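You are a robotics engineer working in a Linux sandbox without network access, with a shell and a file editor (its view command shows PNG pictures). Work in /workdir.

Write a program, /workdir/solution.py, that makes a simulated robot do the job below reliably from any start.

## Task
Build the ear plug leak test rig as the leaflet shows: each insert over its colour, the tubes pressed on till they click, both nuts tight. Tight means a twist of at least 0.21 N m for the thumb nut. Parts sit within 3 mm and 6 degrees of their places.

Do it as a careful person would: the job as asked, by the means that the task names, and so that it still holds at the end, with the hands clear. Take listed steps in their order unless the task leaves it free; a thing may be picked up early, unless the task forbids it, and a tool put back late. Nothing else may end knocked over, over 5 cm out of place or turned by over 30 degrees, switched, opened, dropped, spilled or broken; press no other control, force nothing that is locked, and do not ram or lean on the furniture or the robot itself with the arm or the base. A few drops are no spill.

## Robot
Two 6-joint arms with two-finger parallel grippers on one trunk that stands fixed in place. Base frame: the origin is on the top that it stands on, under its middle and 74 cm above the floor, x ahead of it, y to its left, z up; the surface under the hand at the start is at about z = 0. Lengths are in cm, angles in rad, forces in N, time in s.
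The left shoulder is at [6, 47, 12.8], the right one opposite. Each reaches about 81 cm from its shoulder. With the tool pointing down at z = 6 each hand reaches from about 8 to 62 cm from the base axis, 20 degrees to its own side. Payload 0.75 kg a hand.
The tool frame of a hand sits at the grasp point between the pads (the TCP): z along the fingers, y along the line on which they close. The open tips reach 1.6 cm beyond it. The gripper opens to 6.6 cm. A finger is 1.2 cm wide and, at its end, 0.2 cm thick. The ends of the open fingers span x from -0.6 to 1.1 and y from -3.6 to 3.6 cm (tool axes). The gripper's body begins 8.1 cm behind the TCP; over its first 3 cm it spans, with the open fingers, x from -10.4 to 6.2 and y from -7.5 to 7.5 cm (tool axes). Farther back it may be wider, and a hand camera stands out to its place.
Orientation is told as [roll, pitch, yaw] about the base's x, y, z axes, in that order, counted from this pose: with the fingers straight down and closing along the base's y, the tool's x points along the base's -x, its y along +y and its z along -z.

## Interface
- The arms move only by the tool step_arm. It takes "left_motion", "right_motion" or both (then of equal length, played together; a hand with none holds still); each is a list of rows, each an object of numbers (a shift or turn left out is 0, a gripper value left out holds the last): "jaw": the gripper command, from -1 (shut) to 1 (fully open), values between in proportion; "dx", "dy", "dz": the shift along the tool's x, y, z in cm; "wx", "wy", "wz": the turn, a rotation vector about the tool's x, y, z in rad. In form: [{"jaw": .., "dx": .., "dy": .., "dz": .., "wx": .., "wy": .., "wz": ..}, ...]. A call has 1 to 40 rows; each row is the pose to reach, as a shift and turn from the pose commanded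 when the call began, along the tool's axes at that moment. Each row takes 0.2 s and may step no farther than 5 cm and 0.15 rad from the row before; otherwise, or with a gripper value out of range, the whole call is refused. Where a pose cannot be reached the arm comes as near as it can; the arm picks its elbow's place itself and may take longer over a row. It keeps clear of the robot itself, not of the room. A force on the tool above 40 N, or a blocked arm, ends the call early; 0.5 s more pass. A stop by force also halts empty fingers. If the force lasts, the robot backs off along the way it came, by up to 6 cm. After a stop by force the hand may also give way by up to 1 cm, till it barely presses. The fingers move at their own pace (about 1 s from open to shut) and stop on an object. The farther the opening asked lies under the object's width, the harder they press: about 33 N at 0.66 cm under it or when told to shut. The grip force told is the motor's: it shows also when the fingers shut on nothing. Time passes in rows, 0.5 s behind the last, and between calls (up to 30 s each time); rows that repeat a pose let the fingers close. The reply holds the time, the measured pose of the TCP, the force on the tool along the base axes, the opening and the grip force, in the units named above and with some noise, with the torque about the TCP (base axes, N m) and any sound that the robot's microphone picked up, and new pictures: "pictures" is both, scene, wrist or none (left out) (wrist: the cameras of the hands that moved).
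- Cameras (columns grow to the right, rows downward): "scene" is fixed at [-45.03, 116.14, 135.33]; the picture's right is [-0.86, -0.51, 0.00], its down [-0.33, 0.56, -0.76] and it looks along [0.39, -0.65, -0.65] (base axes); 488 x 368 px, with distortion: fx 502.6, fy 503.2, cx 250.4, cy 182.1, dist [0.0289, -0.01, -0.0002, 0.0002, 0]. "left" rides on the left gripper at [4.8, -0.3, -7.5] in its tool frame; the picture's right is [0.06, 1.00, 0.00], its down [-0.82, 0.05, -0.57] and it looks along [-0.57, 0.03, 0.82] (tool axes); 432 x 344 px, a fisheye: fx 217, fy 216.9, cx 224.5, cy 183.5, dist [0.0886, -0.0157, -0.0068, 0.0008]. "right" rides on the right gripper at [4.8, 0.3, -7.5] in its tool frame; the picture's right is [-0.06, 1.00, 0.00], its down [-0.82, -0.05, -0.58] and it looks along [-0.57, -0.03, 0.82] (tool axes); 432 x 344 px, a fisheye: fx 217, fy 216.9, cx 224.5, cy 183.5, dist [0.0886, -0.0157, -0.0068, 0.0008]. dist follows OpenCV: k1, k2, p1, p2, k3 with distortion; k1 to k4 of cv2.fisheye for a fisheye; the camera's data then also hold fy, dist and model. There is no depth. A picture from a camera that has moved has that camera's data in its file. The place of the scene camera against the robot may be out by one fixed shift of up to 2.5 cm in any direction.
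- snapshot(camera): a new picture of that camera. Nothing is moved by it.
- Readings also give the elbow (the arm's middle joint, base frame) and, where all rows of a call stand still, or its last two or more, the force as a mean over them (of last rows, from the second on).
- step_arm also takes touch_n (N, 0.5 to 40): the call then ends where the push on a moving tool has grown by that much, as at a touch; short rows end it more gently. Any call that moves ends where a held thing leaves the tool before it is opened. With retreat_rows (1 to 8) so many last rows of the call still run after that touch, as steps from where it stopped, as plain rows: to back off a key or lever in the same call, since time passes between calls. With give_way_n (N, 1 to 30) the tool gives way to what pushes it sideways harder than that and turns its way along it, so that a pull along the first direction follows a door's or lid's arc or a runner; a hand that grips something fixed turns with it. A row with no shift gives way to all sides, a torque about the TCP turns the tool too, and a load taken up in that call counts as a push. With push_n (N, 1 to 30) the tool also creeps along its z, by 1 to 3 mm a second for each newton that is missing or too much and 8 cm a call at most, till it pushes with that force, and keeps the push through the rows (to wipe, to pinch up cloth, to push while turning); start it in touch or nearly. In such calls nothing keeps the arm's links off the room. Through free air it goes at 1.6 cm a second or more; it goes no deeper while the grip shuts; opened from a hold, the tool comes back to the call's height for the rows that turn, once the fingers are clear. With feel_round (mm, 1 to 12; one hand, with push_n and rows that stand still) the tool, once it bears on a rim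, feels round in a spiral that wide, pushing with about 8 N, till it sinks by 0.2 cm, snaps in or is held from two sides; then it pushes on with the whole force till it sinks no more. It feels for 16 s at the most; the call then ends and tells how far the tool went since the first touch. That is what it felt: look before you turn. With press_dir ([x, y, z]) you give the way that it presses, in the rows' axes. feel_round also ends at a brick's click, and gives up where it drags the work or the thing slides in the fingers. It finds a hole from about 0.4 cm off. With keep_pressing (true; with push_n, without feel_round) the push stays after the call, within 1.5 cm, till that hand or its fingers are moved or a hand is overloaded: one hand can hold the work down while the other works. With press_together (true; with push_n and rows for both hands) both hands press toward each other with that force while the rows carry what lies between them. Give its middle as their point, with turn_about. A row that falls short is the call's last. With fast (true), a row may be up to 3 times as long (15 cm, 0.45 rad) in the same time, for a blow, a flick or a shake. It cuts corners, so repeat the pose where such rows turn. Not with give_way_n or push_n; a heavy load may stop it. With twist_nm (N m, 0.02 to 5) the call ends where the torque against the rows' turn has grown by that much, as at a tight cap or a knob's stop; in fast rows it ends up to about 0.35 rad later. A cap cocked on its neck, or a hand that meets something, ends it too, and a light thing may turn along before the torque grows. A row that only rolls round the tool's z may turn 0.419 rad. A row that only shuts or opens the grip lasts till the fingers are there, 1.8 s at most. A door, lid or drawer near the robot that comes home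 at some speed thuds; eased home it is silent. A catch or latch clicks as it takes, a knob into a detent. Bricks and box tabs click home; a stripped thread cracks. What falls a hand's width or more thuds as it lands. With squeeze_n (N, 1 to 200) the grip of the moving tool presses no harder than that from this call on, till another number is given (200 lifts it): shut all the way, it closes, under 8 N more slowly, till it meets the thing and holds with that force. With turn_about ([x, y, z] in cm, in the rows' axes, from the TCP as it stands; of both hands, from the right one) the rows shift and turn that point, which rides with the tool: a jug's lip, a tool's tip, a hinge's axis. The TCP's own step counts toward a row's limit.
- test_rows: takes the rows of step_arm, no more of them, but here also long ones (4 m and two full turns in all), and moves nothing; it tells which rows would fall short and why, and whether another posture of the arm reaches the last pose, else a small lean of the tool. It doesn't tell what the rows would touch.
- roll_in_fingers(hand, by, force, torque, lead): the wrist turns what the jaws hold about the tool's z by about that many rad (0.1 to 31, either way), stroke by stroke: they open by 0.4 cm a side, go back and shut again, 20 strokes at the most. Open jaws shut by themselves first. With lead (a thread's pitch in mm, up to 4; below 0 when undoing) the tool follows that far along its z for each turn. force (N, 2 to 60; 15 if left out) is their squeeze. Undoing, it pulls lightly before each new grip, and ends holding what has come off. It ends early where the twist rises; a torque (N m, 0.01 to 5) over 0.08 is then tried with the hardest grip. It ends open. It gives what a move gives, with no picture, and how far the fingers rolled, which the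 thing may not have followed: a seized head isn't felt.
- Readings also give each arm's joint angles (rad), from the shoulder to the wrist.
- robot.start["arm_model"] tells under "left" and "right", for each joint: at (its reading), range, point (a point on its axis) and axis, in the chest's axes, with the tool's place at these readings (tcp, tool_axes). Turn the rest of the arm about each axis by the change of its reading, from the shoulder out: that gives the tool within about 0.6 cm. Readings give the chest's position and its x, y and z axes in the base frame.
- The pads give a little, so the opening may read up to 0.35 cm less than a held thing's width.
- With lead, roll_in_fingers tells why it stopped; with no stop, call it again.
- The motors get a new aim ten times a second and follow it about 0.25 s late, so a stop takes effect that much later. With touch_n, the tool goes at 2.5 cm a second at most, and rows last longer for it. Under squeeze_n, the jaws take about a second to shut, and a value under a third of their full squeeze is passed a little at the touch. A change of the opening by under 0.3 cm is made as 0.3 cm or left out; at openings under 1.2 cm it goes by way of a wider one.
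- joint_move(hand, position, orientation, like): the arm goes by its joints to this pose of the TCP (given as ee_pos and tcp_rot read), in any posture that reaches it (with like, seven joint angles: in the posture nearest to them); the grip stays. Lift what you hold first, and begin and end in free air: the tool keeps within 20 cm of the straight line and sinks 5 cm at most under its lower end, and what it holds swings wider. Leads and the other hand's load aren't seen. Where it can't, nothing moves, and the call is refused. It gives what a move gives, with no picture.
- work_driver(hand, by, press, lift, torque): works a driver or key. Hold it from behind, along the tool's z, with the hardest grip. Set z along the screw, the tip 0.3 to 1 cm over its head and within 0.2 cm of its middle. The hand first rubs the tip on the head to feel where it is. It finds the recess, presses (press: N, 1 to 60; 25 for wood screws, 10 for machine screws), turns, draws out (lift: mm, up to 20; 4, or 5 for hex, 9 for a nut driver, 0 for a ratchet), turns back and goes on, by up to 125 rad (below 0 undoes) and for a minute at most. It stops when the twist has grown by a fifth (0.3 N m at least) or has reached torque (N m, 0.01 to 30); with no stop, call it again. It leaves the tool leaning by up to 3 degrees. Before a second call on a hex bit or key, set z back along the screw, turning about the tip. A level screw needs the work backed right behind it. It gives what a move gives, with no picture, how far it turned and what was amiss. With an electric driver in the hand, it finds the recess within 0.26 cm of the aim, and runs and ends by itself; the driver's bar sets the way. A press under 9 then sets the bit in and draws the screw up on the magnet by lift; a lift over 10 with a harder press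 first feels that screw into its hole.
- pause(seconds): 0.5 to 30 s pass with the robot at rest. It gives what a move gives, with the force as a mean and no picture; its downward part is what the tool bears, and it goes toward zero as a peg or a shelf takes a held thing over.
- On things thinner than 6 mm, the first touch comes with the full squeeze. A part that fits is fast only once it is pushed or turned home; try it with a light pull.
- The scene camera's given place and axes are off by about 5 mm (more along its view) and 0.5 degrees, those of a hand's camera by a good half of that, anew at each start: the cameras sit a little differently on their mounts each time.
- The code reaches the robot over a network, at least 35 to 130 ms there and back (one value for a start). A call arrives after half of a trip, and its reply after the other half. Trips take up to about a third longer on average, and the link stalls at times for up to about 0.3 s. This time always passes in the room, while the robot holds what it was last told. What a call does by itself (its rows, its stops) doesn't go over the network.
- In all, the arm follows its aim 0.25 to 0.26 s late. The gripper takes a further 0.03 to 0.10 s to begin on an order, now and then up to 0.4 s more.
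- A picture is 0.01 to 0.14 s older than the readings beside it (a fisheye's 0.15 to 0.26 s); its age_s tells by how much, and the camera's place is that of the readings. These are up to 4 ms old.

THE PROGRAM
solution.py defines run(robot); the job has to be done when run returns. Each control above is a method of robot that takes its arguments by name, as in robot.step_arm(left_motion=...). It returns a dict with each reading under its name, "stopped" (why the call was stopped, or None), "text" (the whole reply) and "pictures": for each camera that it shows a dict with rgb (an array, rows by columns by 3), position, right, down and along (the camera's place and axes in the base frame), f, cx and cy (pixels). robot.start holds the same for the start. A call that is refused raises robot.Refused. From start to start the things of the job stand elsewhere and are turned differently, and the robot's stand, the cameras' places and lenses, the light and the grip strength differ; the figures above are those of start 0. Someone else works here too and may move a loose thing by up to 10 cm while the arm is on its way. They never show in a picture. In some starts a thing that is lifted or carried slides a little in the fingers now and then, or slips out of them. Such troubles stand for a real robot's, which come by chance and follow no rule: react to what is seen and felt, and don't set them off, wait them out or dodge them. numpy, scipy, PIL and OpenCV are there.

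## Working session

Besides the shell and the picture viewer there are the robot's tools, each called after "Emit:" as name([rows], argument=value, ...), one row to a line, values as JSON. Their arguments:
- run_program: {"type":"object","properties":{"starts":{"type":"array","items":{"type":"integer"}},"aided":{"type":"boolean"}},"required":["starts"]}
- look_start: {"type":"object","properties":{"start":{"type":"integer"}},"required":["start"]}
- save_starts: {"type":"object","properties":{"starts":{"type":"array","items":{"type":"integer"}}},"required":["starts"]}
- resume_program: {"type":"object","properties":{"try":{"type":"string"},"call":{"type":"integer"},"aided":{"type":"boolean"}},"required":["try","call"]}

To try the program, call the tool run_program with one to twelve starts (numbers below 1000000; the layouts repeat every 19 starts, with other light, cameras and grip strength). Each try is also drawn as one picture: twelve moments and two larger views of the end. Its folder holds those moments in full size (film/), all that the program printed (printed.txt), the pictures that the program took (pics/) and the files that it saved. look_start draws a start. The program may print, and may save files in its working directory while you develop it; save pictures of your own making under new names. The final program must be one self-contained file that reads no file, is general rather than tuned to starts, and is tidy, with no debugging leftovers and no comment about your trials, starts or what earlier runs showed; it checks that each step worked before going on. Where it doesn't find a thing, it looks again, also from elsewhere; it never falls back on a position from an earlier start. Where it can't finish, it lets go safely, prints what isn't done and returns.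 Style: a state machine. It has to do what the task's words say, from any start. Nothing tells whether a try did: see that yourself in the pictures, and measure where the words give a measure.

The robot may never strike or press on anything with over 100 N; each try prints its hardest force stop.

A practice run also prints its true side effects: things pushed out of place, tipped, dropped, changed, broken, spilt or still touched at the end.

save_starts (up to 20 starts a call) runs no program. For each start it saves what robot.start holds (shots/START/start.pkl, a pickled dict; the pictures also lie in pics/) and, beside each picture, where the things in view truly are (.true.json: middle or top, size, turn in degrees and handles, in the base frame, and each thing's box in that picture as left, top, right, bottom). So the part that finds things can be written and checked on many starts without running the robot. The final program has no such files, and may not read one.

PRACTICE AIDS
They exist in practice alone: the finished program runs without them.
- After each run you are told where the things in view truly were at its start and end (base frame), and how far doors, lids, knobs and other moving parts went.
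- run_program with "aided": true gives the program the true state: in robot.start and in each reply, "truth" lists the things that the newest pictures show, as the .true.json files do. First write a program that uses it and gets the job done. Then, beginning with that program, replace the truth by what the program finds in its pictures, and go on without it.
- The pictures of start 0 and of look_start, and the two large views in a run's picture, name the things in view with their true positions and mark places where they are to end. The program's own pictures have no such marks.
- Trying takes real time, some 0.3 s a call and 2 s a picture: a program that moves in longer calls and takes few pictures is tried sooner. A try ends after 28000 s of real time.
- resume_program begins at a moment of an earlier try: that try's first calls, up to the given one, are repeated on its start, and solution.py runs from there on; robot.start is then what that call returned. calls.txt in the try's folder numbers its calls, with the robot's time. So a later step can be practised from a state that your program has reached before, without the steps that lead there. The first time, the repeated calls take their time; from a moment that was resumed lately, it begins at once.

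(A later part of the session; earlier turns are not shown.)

```bash
cd /workdir && wc -l src/* && cat src/80_builder.py
```

```text
   96 src/10_geometry.py
  155 src/20_shapes.py
   88 src/30_kinematics.py
  217 src/40_vision.py
  271 src/50_world.py
  198 src/60_motion.py
  236 src/70_planning.py
  515 src/80_builder.py
 1776 total
# ------------------------------------------------------------------------------------ the job

@dataclass
class Step:
    """One part's way into the rig."""
    kind: str
    tone: str
    seat: np.ndarray  # its pose on the base
    ledges: tuple     # the heights above that at which it may catch on a rim
    torque: float = 0  # for a nut that is on its post already: how tight it is to be made, in N m

    def __str__(self):
        return f"{self.tone} insert" if self.kind == "insert" else f"{self.kind} at x = {self.seat[0, 3]:.1f}"


STEPS = [Step("tray", "grey", shift(z=BASE_TOP), (0.4,))]
STEPS += [Step("deck", "grey", shift(z=5.6), (POST_TOP - 5.6, THREAD_END - 5.6))]
STEPS += [Step("insert", colour, shift(x=x, z=5.6), (1.0,)) for colour, x in LABELS.items()]
STEPS += [Step("tube", "grey", shift(x=x, z=8.0), (0.9,)) for x in LABELS.values()]
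STEPS += [Step("bar", "grey", shift(z=15.8), (POST_TOP - 15.8, THREAD_END - 15.8))]
STEPS += [Step("nut", "brass", shift(x=x, z=NUT_START), (POST_TOP - NUT_START,)) for x in POSTS]
STEPS += [Step("nut", "brass", shift(x=x, z=NUT_END), (), torque) for x, torque in zip(POSTS[::-1] * 2, (0.15, 0.35, 0.35))]
FEET = {kind: np.array([[-x, 0, 0], [x, 0, 0]]) for kind, x in (("tray", 7.8), ("deck", POSTS[1]), ("bar", POSTS[1]))}
PECKS = np.vstack([np.zeros((2, 3)), ring(0.09, 5), np.zeros(3), ring(0.19, 8)])[:, :2]
# Tool poses of the left arm from which its camera sees the table: position, yaw, pitch.
SURVEY = [((36, 32, 27), 0.0, -0.15), ((18, 28, 27), -0.2, -0.3), ((17, 9, 27), -0.5, -0.15), ((22, 7, 27), 0.1, 0.35),
          ((31, 9, 27), -0.3, 0.0), ((31, 13, 26), -1.5, 0.3), ((39, 17, 27), -2.2, 0.2), ((44, 20, 28), -0.7, 0.1)]
PARKING = ((30, 44, 28), 0.0, 0.0)
SEARCH_TARGETS = np.array([(x, y, 0) for x in (4, 22, 40) for y in (-36, -12, 12, 36)])
STROKE = 5.0       # of the wrist, on a nut
MAX_SETBACKS = 10  # for one step


def mirrored(arm, position, yaw, pitch):
    return pointing_down(np.multiply(position, (1, arm.side, 1)), yaw * arm.side, pitch)


class Builder:
    """The state machine. Each state is a method that gives the next state."""

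    def __init__(self, robot):
        self.link = Link(robot)
        self.arms = [Arm(name, self.link) for name in ("left", "right")]
        self.arm = self.arms[0]                   # the arm at work; the other one is parked
        self.world = World(self.arms)
        self.todo, self.setbacks = list(STEPS), 0
        self.table_colour = self.space = self.view = None
        self.part = self.pick = self.drop = None  # the part at hand, and where it is taken and left
        self.spot = None                          # its place on the table, if it goes there first
        self.grip = None                          # the tool in the part's frame, while it is held
        self.grip_seen, self.grip_tries = False, 0
        self.aside = np.zeros(2)                  # from the seat as reckoned to the seat as last seen
        self.placed = False                       # the part is on the rig, but its step is not finished

    def run(self):
        state = self.survey
        while state:
            try:
                state = state()
            except Setback as setback:
                state = self.after(setback)

    def after(self, setback):
        print(f"{self.step}: {setback}")
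        self.setbacks += 1
        return self.recover if self.setbacks <= MAX_SETBACKS else None

    @property
    def step(self):
        return self.todo[0]

    def load(self):
        return None if self.grip is None else apply(inv(self.grip), self.part.shape.skin)

    def holding(self):
        return abs(self.arm.opening - WIDTH[self.part.kind] + 0.15) < 0.45

    def place(self):
        return shift(*self.aside) @ self.world.base.pose @ self.step.seat if self.spot is None else self.spot

    def goal(self):
        """The tool's pose with the part in its next place."""
        return self.place() @ self.drop.symmetry @ self.grip

    # -- moving

    def travel(self, goal):
        self.arm.glide(self.space.route(self.arm, self.arm.joints, goal, self.arm.opening, self.load()))

    def park(self):
        goal = self.arm.joints_for(mirrored(self.arm, *PARKING))
        if abs(self.arm.joints - goal).max() > 0.15:
            self.travel(goal)

    def engage(self, arm):
        if arm is not self.arm:
            self.park()
            self.arm = arm

    def withdraw(self):
        """Straight up into free air."""
        arm = self.arm
        arm.anchor()
        height = self.space.headroom(arm, arm.opening, self.load())
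        if height:
            arm.straight(shift(z=height) @ arm.tool(arm.joints), 0.4)

    # -- looking

    def take_view(self):
        self.view = View(self.arm, self.arm.rest(5, picture=True))
        if self.table_colour is not None:
            self.view.classify(self.table_colour)
        return self.view

    def look(self):
        """Takes a picture, measures what the hand holds and checks the table. Gives the things it showed."""
        view, world = self.take_view(), self.world
        if self.grip is not None:
            self.measure_grip(view)
        shown = world.update(view)
        if world.base in shown:
            self.aside = ((world.base_as_seen(view) - world.base.pose) @ self.step.seat)[:2, 3]
        return shown

    def look_at(self, target, rank):
        """Looks at a point from the easiest side, or from another one for a higher rank."""
        arms = self.arms if self.grip is None else [self.arm]
        options = [(cost + (arm is not self.arm), arm, joints) for arm in arms
                   for cost, joints in self.space.lookouts(arm, target, FULL_OPENING, self.load())]
        if not options:
            return []
        _, arm, joints = sorted(options, key=lambda option: option[0])[2 * rank % len(options)]
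        self.engage(arm)
        self.travel(joints)
        if self.grip is None:
            arm.set_opening(FULL_OPENING, 4)
        return self.look()

    def measure_grip(self, view):
        """Fits the held part between the pads; farther afield if it has slid or swung there."""
        to_camera, held = inv(view.arm.mount()), inv(self.grip)
        centred = shift(held[0, 3], 0, held[2, 3]) @ turn(y=np.arctan2(held[0, 2], held[2, 2]))

        def fit_near(swing, slack, doubt):
            guess = shift(z=1.0) @ turn(y=swing) @ shift(z=-1.0) @ centred
            return Fitter(view.between_fingers(), self.part.shape, self.part.tone, to_camera @ guess,
                          to_camera @ shift(z=1.0), (0.01, slack, 0.01, doubt, 0.05, doubt)).run()

        fit = fit_near(0, 0.01 if self.part.kind == "nut" else 0.1, 0.3)
        if not fit.good():
            fit = max((fit_near(swing, 0.1, 0.7) for swing in spread(-0.8, 0.8, 0.2)), key=Fit.merit)
        self.grip_seen = fit.good()
        if self.grip_seen:
            self.grip = inv(view.arm.mount() @ fit.pose)
        view.loads = [(self.part.shape, to_camera @ inv(self.grip))]

    def insist_on_grip(self):
        if not (self.grip_seen and self.holding()):
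            raise Setback("the part does not show in the hand")

    def vantage(self, near):
        """Joints close to the pose from which the camera sees much of the base past the load."""
        arm, options = self.arm, []
        for radius, lift in itertools.product((0, 5, 10, 15), (0, 4)):
            for offset in ring(radius, 8 if radius else 1):
                joints = arm.joints_for(shift(*offset + (0, 0, lift)) @ near)
                if joints is not None and self.space.clearance(arm, joints, arm.opening, self.load()) >= FREE_AIR:
                    fitter = self.world.fitter(self.view, self.world.base, camera=arm.tool(joints) @ arm.mount())
                    options.append((min(len(fitter.edges(fitter.guess).points), 220) - 4 * (radius + lift), joints))
        return max(options, key=lambda option: option[0], default=(0, self.drop.top))[1]

    # -- states: finding things

    def survey(self):
        views = []
        for arm in self.arms:
            x, y, _ = arm.tool(arm.joints)[:3, 3]
            if abs(y) < 20:
                arm.glide([arm.joints_for(pointing_down((x - 2, y + 3 * arm.side, 26)))])
            arm.glide([arm.joints_for(mirrored(arm, *PARKING))], jaw=1)
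        for self.arm in self.arms:
            for pose in SURVEY:
                self.arm.glide([self.arm.joints_for(mirrored(self.arm, *pose))])
                views.append(self.take_view())
            self.arm.glide([self.arm.joints_for(mirrored(self.arm, *PARKING))])
        self.table_colour = np.median(np.vstack([view.colour[:140][view.clear[:140]][::7] for view in views]), axis=0)
        for view in views:
            view.classify(self.table_colour)
        self.world.find_base(views)
        self.world.resight(views)
        self.world.detect(views, INVENTORY)
        for arm in self.arms:
            arm.mount_doubt = 8
        for view in views:
            view.clear = view.clear_of_fingers()
        self.world.resight(views)
        return self.plan

    def search(self):
        """Looks for the part: where it was last, from several sides, and then all over the table."""
        world, wanted, views = self.world, (self.step.kind, self.step.tone), [self.view]
        self.space = Space(world.bodies)
        last = world.last_seen.get(wanted, world.base.centre) * (1, 1, 0)
        targets = [(last, rank) for rank in range(3)]
        targets += [(target, 0) for target in sorted(SEARCH_TARGETS, key=lambda target: norm(target - last))]
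        for target, rank in targets:
            world.detect(views[-3:], [item for item in INVENTORY if item[:2] == wanted])
            if world.loose(*wanted):
                return self.plan
            self.look_at(target, rank)
            views.append(self.view)
        raise Setback("the part is nowhere to be seen")

    def find_rig(self):
        for rank in range(4):
            if self.world.refind_base(self.view):
                return self.plan
            self.look_at(self.world.base.centre, rank)
        raise Setback("the base is nowhere to be seen")

    # -- states: bringing a part to its place

    def drops(self, space, grips):
        step = self.step
        return space.stations(self.arms, step.kind, self.world.base.pose @ step.seat, step.ledges[0] + 1.0, grips)

    def plan(self):
        """Chooses a part, an arm and a grip; and a spot on the way, if no one grip serves both ends."""
        step, world = self.step, self.world
        if step.torque:
            return self.tighten
        if self.placed:
            return self.check
        if self.grip is not None:
            return self.reroute
        plans = []
        for part in world.loose(step.kind, step.tone):
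            space = Space([body for body in world.bodies if body is not part])
            picks = space.stations(self.arms, step.kind, part.pose, LIFT, GRIPS[step.kind])
            drops = self.drops(space, GRIPS[step.kind])
            plans.append((space.direct(picks, drops), part, space, picks, drops))
        if not plans:
            return self.search
        (_, self.pick, self.drop), self.part, self.space, picks, drops = min(plans, key=lambda plan: (plan[0][0], not plan[3]))
        self.spot = None
        if self.pick is None:
            self.pick, self.drop, self.spot = self.space.relay(step.kind, picks, drops)
        return self.approach

    def reroute(self):
        """Finds a way on for the part as it now sits in the hand: to the rig, or to the table for a fresh grip."""
        self.space, self.spot = Space(self.world.bodies), None
        self.grip_tries += 1
        key = self.arm, id(self.grip)
        self.drop = self.drops(self.space, [(0, self.grip)]).get(key)
        if self.drop is None or not self.grip_seen or self.grip_tries > 3:
            held = {key: Station(self.arm, self.grip, np.eye(4), 0, self.arm.joints, 0)}
            _, self.drop, self.spot = self.space.relay(self.step.kind, held, self.drops(self.space, GRIPS[self.step.kind]))
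        return self.carry

    def approach(self):
        self.engage(self.pick.arm)
        before = self.part.pose
        self.travel(self.pick.top)
        self.arm.set_opening(FULL_OPENING, 3)
        shown = self.look()
        if self.part in self.world.bodies and self.part not in shown:
            self.world.remove(self.part)
        if self.part not in shown or norm(untwist(inv(before) @ self.part.pose)[3:]) > 0.6:
            raise Setback("the part is not where it was")
        return self.grasp

    def grasp(self):
        arm, tool, opening = self.arm, self.pick.tool(self.part.pose), open_for(self.part.kind)
        arm.straight(shift(z=self.pick.height) @ tool, 1.0, jaw=jaw_for(opening))
        for height in (3.0, 1.0, 0.35, 0.0):
            arm.straight(shift(z=height) @ tool, 0.5)
        arm.set_opening(0, 8)
        if not self.holding():
            arm.set_opening(opening)
            self.world.forget(self.part)
            raise Setback("the fingers did not close on the part")
        self.world.remove(self.part)
        self.grip = inv(self.part.pose @ self.pick.symmetry) @ arm.tool(arm.joints)
        self.grip_tries, self.link.clicked = 0, False
        aside = self.space.way_out(apply(self.part.pose, self.part.shape.skin))
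        if aside.any():
            arm.straight(shift(*aside[:2], 0.4) @ tool, 0.3)
        arm.straight(shift(*aside[:2], self.pick.height) @ tool, 1.0)
        self.look()
        self.insist_on_grip()
        return self.carry

    def carry(self):
        arm = self.arm
        if self.spot is None:
            self.travel(self.vantage(arm.tool(self.drop.top)))
            if self.world.base not in self.look() and not self.world.refind_base(self.view):
                return self.find_rig
        for arrived in (False, True):
            slid = untwist(inv(self.drop.grip) @ self.grip)
            if norm(slid[:3]) > 0.12 or norm(slid[3:]) > 0.8 or norm((arm.tool(self.drop.top) - self.goal())[:2, 3]) > 1.5:
                raise Setback("the part has slid in the fingers, or its place has moved")
            if not arrived:
                joints = arm.joints_for(shift(z=self.drop.height) @ self.goal(), margin=0)
                self.travel(self.drop.top if joints is None else joints)
                self.look()
        return self.seat

    def misses(self, offset=(0, 0)):
        """From where each foot of the held part is to stand to where it is."""
        feet = apply(inv(self.grip), FEET.get(self.part.kind, np.zeros((1, 3))))
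        return apply(self.arm.tool(self.arm.joints), feet) - apply(shift(*offset) @ self.goal(), feet)

    def height(self):
        return self.misses()[:, 2].mean()

    def move_to(self, height, step=0.2, **options):
        self.arm.straight(shift(z=height) @ self.goal(), step, **options)

    def hover(self, height, offset=(0, 0)):
        for _ in range(6):
            self.arm.nudge(shift(*offset, height) @ self.goal())
            if norm((self.misses(offset) - (0, 0, height)) * (1, 1, 0.4)).max() < 0.05:
                break

    def peck(self, ledge, attempt):
        """Comes straight down on a rim from just above it; a little to the side on later attempts."""
        offset = PECKS[attempt]
        self.hover(ledge + 0.2, offset)
        for depth in (-0.05, 0.1, 0.3, 0.45)[:3 if self.part.kind in FEET else 4]:
            self.arm.nudge(shift(*offset, ledge - depth) @ self.goal(), learn=depth < 0.2)

    def tip_in(self, ledge, attempt):
        """Dips one side of a plate's holes past the step on the posts, slides up to them and levels it."""
        side, along, place = (-1) ** attempt, (0, 0.06, -0.06)[attempt // 2 % 3], self.place()
        for roll, across, depth in ((0.035, -0.08, -0.2), (0.035, -0.08, 0.15), (0.03, 0.12, 0.25), (0, 0.05, 0.35)):
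            pose = place @ shift(along, side * across, ledge - depth) @ turn(x=side * roll) @ inv(place) @ self.goal()
            self.arm.straight(pose, 0.1 if across < 0 else 0.03, learn=depth < 0)

    def feel_past(self, ledge, way):
        """Lowers the part past a rim that may catch it."""
        self.move_to(ledge + 0.6, 0.6)
        for attempt in range(len(PECKS)):
            way(ledge, attempt)
            self.look()
            self.insist_on_grip()
            if self.misses()[:, 2].max() < ledge - (0.11 if self.part.kind in FEET else 0.22):
                return
        raise Setback("the part does not go in")

    def lower(self):
        """Takes the part down to its place; a plate that tilts and jams is measured and levelled."""
        for _ in range(3):
            for height in spread(0, max(self.height(), 0.01), 1.0)[-2::-1]:
                self.move_to(max(height, 0.05), learn=height > 0)
                if self.height() > height + 0.4:
                    break
            else:
                return
            self.look()
            self.move_to(self.height() + 0.3)
        raise Setback("the part is blocked")

    def seat(self):
        if self.spot is None:
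            self.insist_on_grip()
            for ledge, way in zip(self.step.ledges, (self.peck, self.tip_in)):
                self.feel_past(ledge, way)
        self.lower()
        return self.release

    def release(self):
        arm, goal = self.arm, self.goal()
        arm.aim = arm.joints
        arm.set_opening(open_for(self.part.kind))
        self.placed = self.spot is None
        self.part.pose, self.grip = goal @ inv(self.grip), None
        self.part.seat = self.step.seat @ self.drop.symmetry if self.placed else None
        self.world.bodies.append(self.part)
        arm.straight(shift(z=self.drop.height) @ goal, 0.8)
        self.look()
        return self.plan

    def check(self):
        self.space = Space(self.world.bodies)
        return {"tube": self.press, "nut": self.run_down}.get(self.step.kind, self.advance)

    def advance(self):
        self.todo.pop(0)
        self.placed, self.setbacks = False, 0
        return self.plan if self.todo else None

    # -- states: making parts fast

    def take_station(self, grips, rise):
        """Brings the better arm over the part that stands on the rig."""
        space = Space([body for body in self.world.bodies if body is not self.part])
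        stations = space.stations(self.arms, self.part.kind, self.part.pose, rise, grips).values()
        if not stations:
            raise Setback("no arm reaches the part on the rig")
        self.pick = min(stations, key=lambda station: station.cost + 0.3 * (station.arm is not self.arm))
        self.engage(self.pick.arm)
        self.travel(self.pick.top)

    def fit_part(self, doubt, tilt=0.015):
        """The pose of the part on the rig as the newest picture has it, or None."""
        fit = self.world.fitter(self.view, self.part, doubt, tilt).run()
        return self.view.camera() @ fit.pose if fit.good() else None

    def sight_part(self, doubt):
        """Looks at the part on the rig; gives the way from its middle as reckoned to its middle as seen."""
        self.look()
        pose = self.fit_part(doubt)
        return np.zeros(3) if pose is None else apply(pose, self.part.shape.skin.mean(0)) - self.part.centre

    def press(self):
        """Sets both fingertips on the tube's rim and pushes, harder and harder, till it clicks."""
        if self.link.clicked:
            return self.advance
        self.take_station(ON_RIM, 3.0)
        arm, tool = self.arm, shift(*self.sight_part(0.12)[:2]) @ self.pick.tool(self.part.pose)
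        arm.set_opening(2.55)
        arm.straight(shift(z=1.0) @ tool, 0.5)
        for height in (0.5, 0.3, 0.3):
            arm.nudge(shift(z=height) @ tool)
        force = 0
        while force < 60 and not self.link.clicked:
            arm.push(tool, force, force := force + 3)
        while force > 0:
            arm.push(tool, force, force := max(force - 6, 0))
        arm.nudge(shift(z=0.3) @ arm.tool(arm.joints))
        arm.straight(shift(z=self.pick.height) @ tool, 0.8)
        if not self.link.clicked:
            raise Setback("the tube does not click")
        self.part.seat = shift(z=-0.2) @ self.part.seat
        return self.advance

    def sink_nut(self, way):
        self.part.seat = shift(z=-way) @ self.part.seat
        self.world.move_rig(self.world.base.pose)

    def regrip_nut(self, squeeze):
        """Opens the fingers, winds the wrist back, centres the hand on the nut and shuts them again."""
        arm = self.arm
        arm.set_opening(open_for("nut"), 3, squeeze_n=200)
        arm.spin(-arm.spun - STROKE / 2, 0.4)
        aside = self.sight_part(0.3)
        if aside[2] > 0.3:
            self.sink_nut(0.1 - aside[2])
        middle, tool = self.part.pose[:3, 3] + (*aside[:2], self.pick.grip[2, 3]), arm.tool(arm.joints)
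        tool = pointing_down(middle, np.arctan2(-tool[1, 0], -tool[0, 0]))
        if norm(middle - arm.tool(arm.joints)[:3, 3]) > 0.5:
            arm.straight(tool, 0.3)
        for _ in range(5):
            if norm((middle - arm.tool(arm.joints)[:3, 3]) * (1, 1, 0.5)) > 0.05:
                arm.nudge(tool)
        arm.aim = arm.joints
        arm.set_opening(0, 6, squeeze_n=squeeze)
        if not self.holding():
            self.leave_nut()
            raise Setback("the fingers did not close on the nut")

    def turn_nut(self, angle, speed):
        self.arm.spin(angle, speed)
        self.sink_nut(LEAD * angle)

    def leave_nut(self):
        self.arm.set_opening(open_for("nut"), squeeze_n=200)
        self.withdraw()

    def run_down(self):
        """Spins the nut down to just above the bar: one nut that pressed on it alone would tip it."""
        self.take_station(ON_NUT, 1.5)
        for _ in range(16):
            left = (self.part.seat[2, 3] - NUT_END - 0.04) / LEAD
            if left < 1:
                self.leave_nut()
                return self.advance
            self.regrip_nut(12)
            self.turn_nut(min(left, STROKE), 0.3)
        self.leave_nut()
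        raise Setback("the nut does not go down its thread")

    def tighten(self):
        """Turns the nut on in small steps till two readings in a row show the torque."""
        seated = [body for body in self.world.bodies if body.kind == "nut" and body.seat is not None]
        self.part = min(seated, key=lambda body: norm((body.seat - self.step.seat)[:3, 3]))
        self.take_station(ON_NUT, 1.5)
        for _ in range(3):
            self.regrip_nut(200)
            torques = [0, 0]
            while self.arm.spun < STROKE / 2:
                self.turn_nut(0.2 if torques[-1] < 0.13 else 0.05, 0.06)
                torques.append(self.arm.torque)
                if min(torques[-2:]) > self.step.torque:
                    self.arm.spin(-0.15, 0.06)
                    self.leave_nut()
                    return self.advance
        self.leave_nut()
        raise Setback("the nut does not get tight")

    # -- states: trouble

    def recover(self):
        """Gets the hand clear and takes stock."""
        if self.grip is not None and self.arm.opening < 0.5:
            self.world.last_seen[self.part.kind, self.part.tone] = self.arm.tool(self.arm.joints)[:3, 3]
            self.grip = None
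        self.withdraw()
        if self.grip is None:
            self.arm.set_opening(FULL_OPENING)
        self.look()
        return self.plan
```

```bash
cd /workdir && cat src/50_world.py src/60_motion.py
```

```text
# ------------------------------------------------------------------------------------- world

@dataclass(eq=False)
class Body:
    kind: str
    tone: str
    pose: np.ndarray
    seat: np.ndarray = None  # its pose on the base, once it is part of the rig
    sightings: list = field(default_factory=list)  # (arm, joints, mount, fit) since it last moved

    def __post_init__(self):
        self.shape = SHAPES[self.kind]

    @property
    def centre(self):
        return apply(self.pose, self.shape.skin.mean(0))

    def __str__(self):
        return f"{self.tone} insert" if self.kind == "insert" else self.kind


# How each thing lies on the table: its pose from the middle of its footprint, and that footprint.
LYING_TUBE = shift(x=-4.0, z=1.55) @ turn(y=np.pi / 2)
LEANING_LEAFLET = shift(y=-4.0) @ turn(x=1.222)
RESTING = {"leaflet": (LEANING_LEAFLET, 42.0, 8.0), "deck": (np.eye(4), 22.4, 5.0), "bar": (np.eye(4), 22.4, 4.0),
           "tray": (np.eye(4), 15.6, 4.4), "tube": (LYING_TUBE, 8.0, 3.2), "insert": (np.eye(4), 3.4, 3.4),
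           "nut": (np.eye(4), 2.6, 2.6)}
INVENTORY = [("leaflet", "grey", 1), ("deck", "grey", 1), ("bar", "grey", 1), ("tray", "grey", 1), ("tube", "grey", 3),
             ("insert", "blue", 1), ("insert", "orange", 1), ("insert", "green", 1), ("nut", "brass", 2)]
CELL = 0.4
GRID = np.stack(np.meshgrid(np.arange(-16, 68, CELL), np.arange(-64, 64, CELL), [1.0]), -1)[:, :, 0]


class TopView:
    """Several views merged into a plan of the table, to find things by their footprints."""

    def __init__(self, views, tall):
        cells = GRID.reshape(-1, 3)
        self.votes = {name: np.zeros(len(cells)) for name in [*TONES, "dark", "all"]}
        for view in views:
            camera = view.camera()
            local = apply(inv(camera), cells)
            pixels = view.project(local)
            seen = (local[:, 2] > 0) & view.pick(view.clear, pixels) & (norm(local) < 2.2 * camera[2, 3])
            for body in tall:
                eye = apply(inv(body.pose), camera[:3, 3])
                seen[seen] = ~body.shape.hides(eye, apply(inv(body.pose), cells[seen]), grow=0.5)
            weight = seen * (camera[2, 3] / norm(local)) ** 4
            tones = view.pick(view.tones, pixels)
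            for name, index in TONE_INDEX.items():
                self.votes[name] += weight * (tones == index)
            self.votes["dark"] += weight * (tones == TONE_INDEX["grey"]) * (view.pick(view.colour, pixels)[:, 2] < -0.3)
            self.votes["all"] += weight
        self.known = self.votes["all"] > 0

    def erase(self, body):
        self.known &= body.shape.distance(apply(inv(body.pose), GRID.reshape(-1, 3))) > 0.8

    def candidates(self, kind, tone, count):
        """The likeliest resting poses of a thing, best first."""
        rest, length, width = RESTING[kind]
        votes = {"bar": self.votes["dark"], "deck": self.votes["grey"] - self.votes["dark"]}.get(kind, self.votes[tone])
        share = (self.known * votes / (self.votes["all"] + 1e-9)).reshape(GRID.shape[:2]).astype(np.float32)
        known = self.known.reshape(share.shape).astype(np.float32)
        reach = int((np.hypot(length, width) / 2 + 2.5) / CELL)
        x, y = np.meshgrid(*[CELL * np.arange(-reach, reach + 1)] * 2)
        yaws = [0.0] if length == width else np.arange(-np.pi, 0, 2.0 / max(length, 15))
        best, best_yaw = np.zeros(share.shape), np.zeros(share.shape)
        for yaw in yaws:
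            along, across = x * np.cos(yaw) + y * np.sin(yaw), y * np.cos(yaw) - x * np.sin(yaw)
            outside = np.maximum(abs(along) - length / 2, abs(across) - width / 2)
            border = (outside > 0.3) & (outside < 1.8) & ((across < 0) | (kind != "leaflet"))
            inner, outer = ((zone / zone.sum()).astype(np.float32) for zone in (outside < 0, border))
            blur = [cv2.filter2D(layer, -1, zone, borderType=cv2.BORDER_CONSTANT)
                    for layer, zone in ((share, inner), (known, inner), (share, outer), (known, outer))]
            score = blur[0] / np.maximum(blur[1], 0.75) - blur[2] / np.maximum(blur[3], 0.5)
            best_yaw[score > best] = yaw
            best = np.maximum(best, score)
        for _ in range(count):
            cell = np.unravel_index(best.argmax(), best.shape)
            if best[cell] < 0.4:
                return
            yield shift(*GRID[cell][:2]) @ turn(z=best_yaw[cell]) @ rest
            best[norm(GRID - GRID[cell]) < 0.3 * length + 2] = 0


class World:
    """Where the things are, and the calibration of both arms, from all the pictures so far."""

    def __init__(self, arms):
        self.arms = arms
        self.base = None
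        self.bodies = []   # the base and every part that is not in a hand
        self.retired = []  # things as they lay before they moved: these still calibrate
        self.last_seen = {}

    def loose(self, kind, tone):
        return [body for body in self.bodies if (body.kind, body.tone) == (kind, tone) and body.seat is None]

    def fitter(self, view, body, doubt=0.4, tilt=0.015, camera=None):
        """The fitter for a standing thing near its known pose."""
        to_camera = inv(view.camera() if camera is None else camera)
        blockers = [(other.shape, to_camera @ other.pose) for other in self.bodies if other is not body] + view.loads
        yaw = min(1.5 * doubt / np.ptp(body.shape.skin, axis=0).max(), 0.3)
        axes = to_camera @ shift(*body.centre[:2], body.pose[2, 3])
        sigma = (tilt, tilt, yaw, doubt, doubt, min(doubt, 0.3 + 10 * tilt))
        return Fitter(view, body.shape, body.tone, to_camera @ body.pose, axes, sigma, blockers)

    def note(self, view, body, fit):
        body.sightings.append((view.arm, view.joints, view.mount, fit))

    def forget(self, body):
        """The thing has moved or may have: its earlier sightings no longer place it."""
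        if body.sightings:
            self.retired.append(Body(body.kind, body.tone, body.pose, sightings=body.sightings))
        body.sightings = []

    def solve(self, rounds=2):
        """Gauss-Newton over the calibration and the x, y and yaw of all things seen on the table."""
        things = [body for body in self.bodies + self.retired if body.sightings]
        slot = {arm: 18 * k + np.arange(18) for k, arm in enumerate(self.arms)}
        size = 18 * len(self.arms)
        for _ in range(rounds):
            hessian = np.diag(np.r_[np.tile(CALIBRATION_SIGMA, len(self.arms)), np.tile([1.0, 30, 30], len(things))] ** -2)
            gradient = hessian @ np.r_[np.concatenate([arm.errors for arm in self.arms]), np.zeros(3 * len(things))]
            for k, body in enumerate(things):
                to_body, sliding = adjoint(inv(body.pose)), adjoint(shift(*body.centre))[:, 2:5]
                for arm, joints, mount, fit in body.sightings:
                    camera, by_errors = arm.camera(joints, mount)
                    miss = untwist(inv(fit.pose) @ inv(camera) @ body.pose) - fit.target
                    jacobian = to_body @ np.hstack([-by_errors, sliding])
                    weighted = jacobian.T @ fit.information / (1 + miss @ fit.information @ miss / 16)
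                    index = np.r_[slot[arm], size + 3 * k + np.arange(3)]
                    hessian[np.ix_(index, index)] += weighted @ jacobian
                    gradient[index] += weighted @ miss
            step = -np.linalg.solve(hessian, gradient)
            for arm in self.arms:
                arm.errors = arm.errors + step[slot[arm]]
            for body, (yaw, x, y) in zip(things, step[size:].reshape(-1, 3)):
                body.pose = shift(*body.centre + (x, y, 0)) @ turn(z=yaw) @ shift(*-body.centre) @ body.pose
        self.move_rig(self.base.pose)

    def move_rig(self, pose):
        self.base.pose = pose
        for body in self.bodies:
            if body.seat is not None:
                body.pose = self.base.pose @ body.seat

    @staticmethod
    def bases_from_labels(view):
        """The poses of the base that pairs of blue and green patches suggest."""
        camera = view.camera()
        cells = GRID.reshape(-1, 3) + (0, 0, BASE_TOP - 1.0)
        local = apply(inv(camera), cells)
        pixels = view.project(local)
        tones = np.where(view.pick(view.clear, pixels) & (norm(local) < 55), view.pick(view.tones, pixels), 0)
        spots = []
        for colour in ("blue", "green"):
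            patches = (tones == TONE_INDEX[colour]).reshape(GRID.shape[:2]).astype(np.uint8)
            _, _, stats, middles = cv2.connectedComponentsWithStats(cv2.dilate(patches, np.ones((3, 3))))
            spots.append(GRID[0, 0, :2] + CELL * middles[1:][stats[1:, cv2.CC_STAT_AREA] > 25])
        return [shift(*(blue + green) / 2) @ turn(z=np.arctan2(*(green - blue)[::-1])) @ shift(y=-LABEL_Y)
                for blue, green in itertools.product(*spots) if abs(norm(green - blue) - 10.4) < 1.5]

    def find_base(self, views):
        """Locks on to the base by its labels, which gives the first calibration."""
        for view in views:
            for pose in self.bases_from_labels(view):
                fit = self.fitter(view, Body("base", "grey", pose), 0.5, 0.04).run(thorough=True)
                if fit.good() and fit.count > 120 and fit.matched > 0.7:
                    if self.base is None:
                        self.base = Body("base", "grey", pose)
                        self.bodies.insert(0, self.base)
                    self.note(view, self.base, fit)
                    self.solve(4)
                    break

    def join(self, plate):
        """A plate on the posts has no play, so its edges count as the base's from now on."""
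        self.bodies.remove(plate)
        self.base.shape = self.base.shape.topped_with(plate.shape, plate.seat[2, 3])

    def refind_base(self, view):
        """Finds the base again after it may have moved; tells whether the view showed it."""
        known = self.base.pose
        for pose in [known] + self.bases_from_labels(view):
            self.move_rig(pose)
            fit = self.fitter(view, self.base, 1.0).run(thorough=True)
            if fit.good() and fit.count > 80 and fit.matched > 0.7:
                self.forget(self.base)
                self.note(view, self.base, fit)
                self.solve(4)
                return True
        self.move_rig(known)
        return False

    def sight(self, views, body, doubt, tilt=0.015):
        """Notes the thing in each view that shows it well; tells in how many it should have shown."""
        chances = 0
        for view in sorted(views, key=lambda view: norm(view.camera()[:3, 3] - body.centre)):
            camera = view.camera()
            local = apply(inv(camera), body.centre)
            if norm(local) < 2.2 * camera[2, 3] and (body.kind in ("base", "leaflet") or
                                                     view.pick(view.clear, view.project(local))):
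                fit = self.fitter(view, body, doubt, tilt).run()
                chances += fit.count >= 20
                if fit.good():
                    self.note(view, body, fit)
        return chances

    def missing(self, kind, tone, count):
        return count - sum(body.kind == kind and body.tone == tone for body in self.bodies)

    def detect(self, views, inventory):
        """Adds the things of the inventory that the views show and that are not known yet."""
        plan = TopView(views, [body for body in self.bodies if body.kind in ("base", "leaflet") or body.seat is not None])
        for body in self.bodies:
            plan.erase(body)
        for kind, tone, count in inventory:
            if self.missing(kind, tone, count) <= 0:
                continue
            for pose in plan.candidates(kind, tone, count + 3):
                body = Body(kind, tone, pose)
                chances = self.sight(views, body, 2.0 if kind == "leaflet" else 0.7)
                if body.sightings and len(body.sightings) >= 0.4 * chances:
                    self.bodies.append(body)
                    self.solve()
                    plan.erase(body)
                    if self.missing(kind, tone, count) <= 0:
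                        break
        return plan

    def resight(self, views):
        """Fits everything afresh in the views, now that the calibration is better."""
        for body in self.bodies:
            earlier, body.sightings = body.sightings, []
            self.sight(views, body, 0.3)
            body.sightings = body.sightings or earlier
        self.solve(3)

    def update(self, view):
        """Checks the standing things against a new view. Gives those that it showed; drops those that are gone."""
        camera, shown = view.camera(), []
        for body in [body for body in self.bodies if body.seat is None and norm(body.centre - camera[:3, 3]) < 42]:
            fitter = self.fitter(view, body)
            fit = fitter.run()
            if fit.good():
                miss = untwist(inv(fit.pose) @ fitter.guess) - fit.target
                if miss @ fit.information @ miss > 60:
                    self.forget(body)
                self.note(view, body, fit)
                shown.append(body)
            elif body is not self.base and fitter.share(fitter.guess, "table") > 0.6:
                self.remove(body)
        self.solve()
        return shown

    def base_as_seen(self, view):
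        """The base's pose as the newest view has it: the calibration leaves a millimetre or so in each posture."""
        fit, to_camera = self.base.sightings[-1][-1], inv(view.camera())
        miss = untwist(inv(fit.pose) @ to_camera @ self.base.pose) - fit.target
        scatter = adjoint(inv(fit.pose)) * ([0.004] * 3 + [0.15] * 3)
        gain = scatter @ scatter.T @ fit.information
        return self.base.pose @ twist(-np.linalg.solve(np.eye(6) + gain, gain @ miss))

    def remove(self, body):
        self.forget(body)
        self.bodies.remove(body)
        self.last_seen[body.kind, body.tone] = body.centre


# ------------------------------------------------------------------------------------ motion

FULL_OPENING = 6.6
STIFFNESS = np.array([4300, 21000, 42000, 7000, 3700, 1040])  # of each joint's drive, in N cm per rad


def jaw_for(opening):
    return np.clip(2 * opening / FULL_OPENING - 1, -1, 1)


def friction(joints):
    """Command minus reading for each joint at rest, and by how much more it trails when it moves."""
    reach = rot((0, joints[1], 0))[0] @ UPPER_ARM + FOREARM * np.sin(joints[1] + joints[2])
    shoulder = 0.45 * max(reach, 20) - 1
    return np.array([[0, -3 - shoulder, -6, 0, 0, 0], [3, shoulder, 7, 3, 5, 3]]) * 1e-3


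class Arm(Kinematics):
    """Moves one arm along joint paths and makes up for its friction and sag."""

    def __init__(self, name, link):
        super().__init__(name)
        self.link = link
        self.aim = self.joints                       # the readings that the last move was to reach
        self.command = self.nominal_tool(self.aim)   # the pose that the robot was last told
        self.sag = np.zeros((2, 6))                  # what the friction model misses, for each way
        self.lead = np.zeros(6)                      # from -1 to 1: the way each joint is being driven
        self.adrift = True                           # the robot has changed its command by itself

    @property
    def joints(self):
        return self.read_joints(self.link.readings)

    @property
    def opening(self):
        return self.link.readings[self.name + "_gripper_width"]

    def command_for(self, joints):
        middle, slack = friction(joints)
        return joints + middle + self.lead * slack + (self.sag * [1 - self.lead, 1 + self.lead]).mean(0)

    def learn(self, gain):
        share = np.array([0.7 - 0.3 * self.lead, 0.7 + 0.3 * self.lead])
        self.sag = np.clip(self.sag + gain * share * (self.aim - self.joints), -0.02, 0.02)

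    def send(self, commands, jaw=None, picture=False, **options):
        """Plays one row for each set of joint commands; gives the last reply."""
        for first in range(0, len(commands), 40):
            poses = [self.nominal_tool(joints) for joints in commands[first:first + 40]]
            rows = [dict(zip(("wx", "wy", "wz", "dx", "dy", "dz"), untwist(inv(self.command) @ pose).tolist()))
                    for pose in poses]
            if jaw is not None:
                rows = [dict(row, jaw=float(jaw)) for row in rows]
            if picture and first + 40 >= len(commands):
                options["pictures"] = "wrist"
            reply = self.link.call("step_arm", **{self.name + "_motion": rows}, **options)
            self.command = poses[-1]
            self.heed(reply)
        return reply

    def heed(self, reply):
        if reply["stopped"] or "out of reach" in reply["text"]:
            self.lose_track()
            raise Setback(f"the arm has stopped ({reply['stopped'] or 'out of reach'})")

    def lose_track(self):
        self.aim = self.joints
        self.command = self.nominal_tool(self.aim)
        self.adrift = True

    def set_joints(self, aim, lead):
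        """Tells the robot a nearby pose as an absolute one, which it takes up more exactly than a row."""
        self.aim, self.lead = aim, lead
        joints = self.command_for(aim)
        self.command = self.nominal_tool(joints)
        attitude = Rotation.from_matrix((self.command @ inv(DOWN))[:3, :3]).as_euler("xyz")
        reply = self.link.call("joint_move", hand=self.name, position=self.command[:3, 3].tolist(),
                               orientation=attitude.tolist(), like=np.insert(joints, 2, 0).tolist())
        self.adrift = False
        self.heed(reply)

    def anchor(self):
        if self.adrift:
            self.set_joints(self.joints, np.zeros(6))

    def nudge(self, pose, learn=True):
        """A move of some millimetres. Joints that are in place stay where their friction holds them."""
        aim = self.path([pose])[0]
        gap = aim - self.joints
        self.set_joints(aim, np.sign(gap) * (abs(gap) > 0.0009))
        if learn:
            self.learn(0.4)

    def follow(self, path, learn=True, **options):
        """Takes the readings through the path, one row for each entry."""
        start = self.joints
        wanted = np.clip(75 * np.diff(np.vstack([start, path]), axis=0) / friction(start)[1], -1, 1)
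        ramp = int(3 * abs(wanted[0] - self.lead).max())
        commands = []
        for joints, lead in zip([start] * ramp + list(path), [wanted[0]] * ramp + list(wanted)):
            self.lead = self.lead + np.clip(lead - self.lead, -1 / 3, 1 / 3)
            commands.append(self.command_for(joints))
        self.aim = path[-1]
        self.send(commands, **options)
        if learn:
            self.learn(0.5)

    def pace(self, fine, step, **options):
        """Follows a finely given joint path at step cm a row, easing in and out."""
        poses = [self.nominal_tool(joints) for joints in fine]
        moves = np.array([untwist(inv(a) @ b) for a, b in zip(poses, poses[1:])])
        way = np.r_[0, np.cumsum(np.maximum(norm(moves[:, 3:]), 32 * norm(moves[:, :3])))]
        for count in itertools.count(1):
            rows = np.arange(count)
            steps = np.minimum(step, np.minimum(0.3 * 2.0 ** rows, 0.12 * 2.0 ** rows[::-1]))
            if steps.sum() >= way[-1]:
                break
        marks = np.cumsum(steps) * way[-1] / steps.sum()
        self.follow(np.array([np.interp(marks, way, column) for column in fine.T]).T, **options)

    def glide(self, waypoints, step=3.0, **options):
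        """Goes by the joints through the waypoints, in free air."""
        self.anchor()
        corners = np.vstack([self.joints, waypoints])
        legs = [np.linspace(a, b, 13)[:-1] for a, b in zip(corners, corners[1:])]
        self.pace(np.vstack(legs + [corners[-1]]), step, **options)

    def path(self, poses):
        path = [self.joints_for(pose, margin=-0.02) for pose in poses]
        if any(joints is None for joints in path):
            raise Setback("the way is out of reach")

    def straight(self, pose, step, **options):
        """Takes the tool along a straight line to the pose."""
        start = self.tool(self.joints)
        gap = untwist(inv(start) @ pose)
        self.pace(self.path([start @ twist(share * gap) for share in np.linspace(0, 1, 21)]), step, **options)

    def push(self, pose, before, force):
        """Winds up the joints to push down with the force, and steers the tool back to the upright line through the pose."""
        self.aim = self.path([shift(z=self.tool(self.joints)[2, 3] - pose[2, 3]) @ pose])[0]
        self.lead = np.zeros(6)
        self.learn(0.6)
        links = self.true_links(self.aim)
        wrench = np.r_[np.cross(apply(links[-1], FINGERTIP), (0, 0, -1)), 0, 0, -1]
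        winding = wrench @ self.jacobian(links) / STIFFNESS
        self.send([self.command_for(self.aim) + now * winding for now in ((before + force) / 2, force, force)])

    @property
    def spun(self):
        """How far the wrist is turned about the tool's z."""
        return -self.side * self.joints[5]

    @property
    def torque(self):
        """The torque against a turn about the tool's z."""
        return -self.tool(self.joints)[:3, 2] @ self.link.readings[self.name + "_torque"]

    def spin(self, angle, speed):
        """Turns the wrist alone about the tool's z, by speed rad a row."""
        aims = np.linspace(self.aim, self.aim + (0, 0, 0, 0, 0, -self.side * angle), int(abs(angle) / speed) + 2)[1:]
        self.aim = aims[-1]
        self.send([self.command_for(aim) for aim in aims])

    def rest(self, rows=4, **options):
        """Stands still, with the command in the middle of the friction's range."""
        commands = []
        for _ in range(rows):
            self.lead = self.lead - np.clip(self.lead, -1 / 3, 1 / 3)
            commands.append(self.command_for(self.aim))
        return self.send(commands, **options)

    def set_opening(self, opening, rows=6, **options):
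        self.rest(rows, jaw=jaw_for(opening), **options)


class Setback(Exception):
    """A step did not work; the state machine decides how to go on."""


class Link:
    """The connection to the robot, with its latest readings."""

    def __init__(self, robot):
        self.robot, self.readings = robot, dict(robot.start)
        self.clicked = False

    def call(self, name, **arguments):
        try:
            reply = getattr(self.robot, name)(**arguments)
        except self.robot.Refused as refusal:
            raise Setback(f"the robot refused a call ({refusal})") from refusal
        self.readings.update(reply)
        self.clicked |= bool(re.search(r"heard:.*(snap|click)", reply["text"]))
        return reply
```

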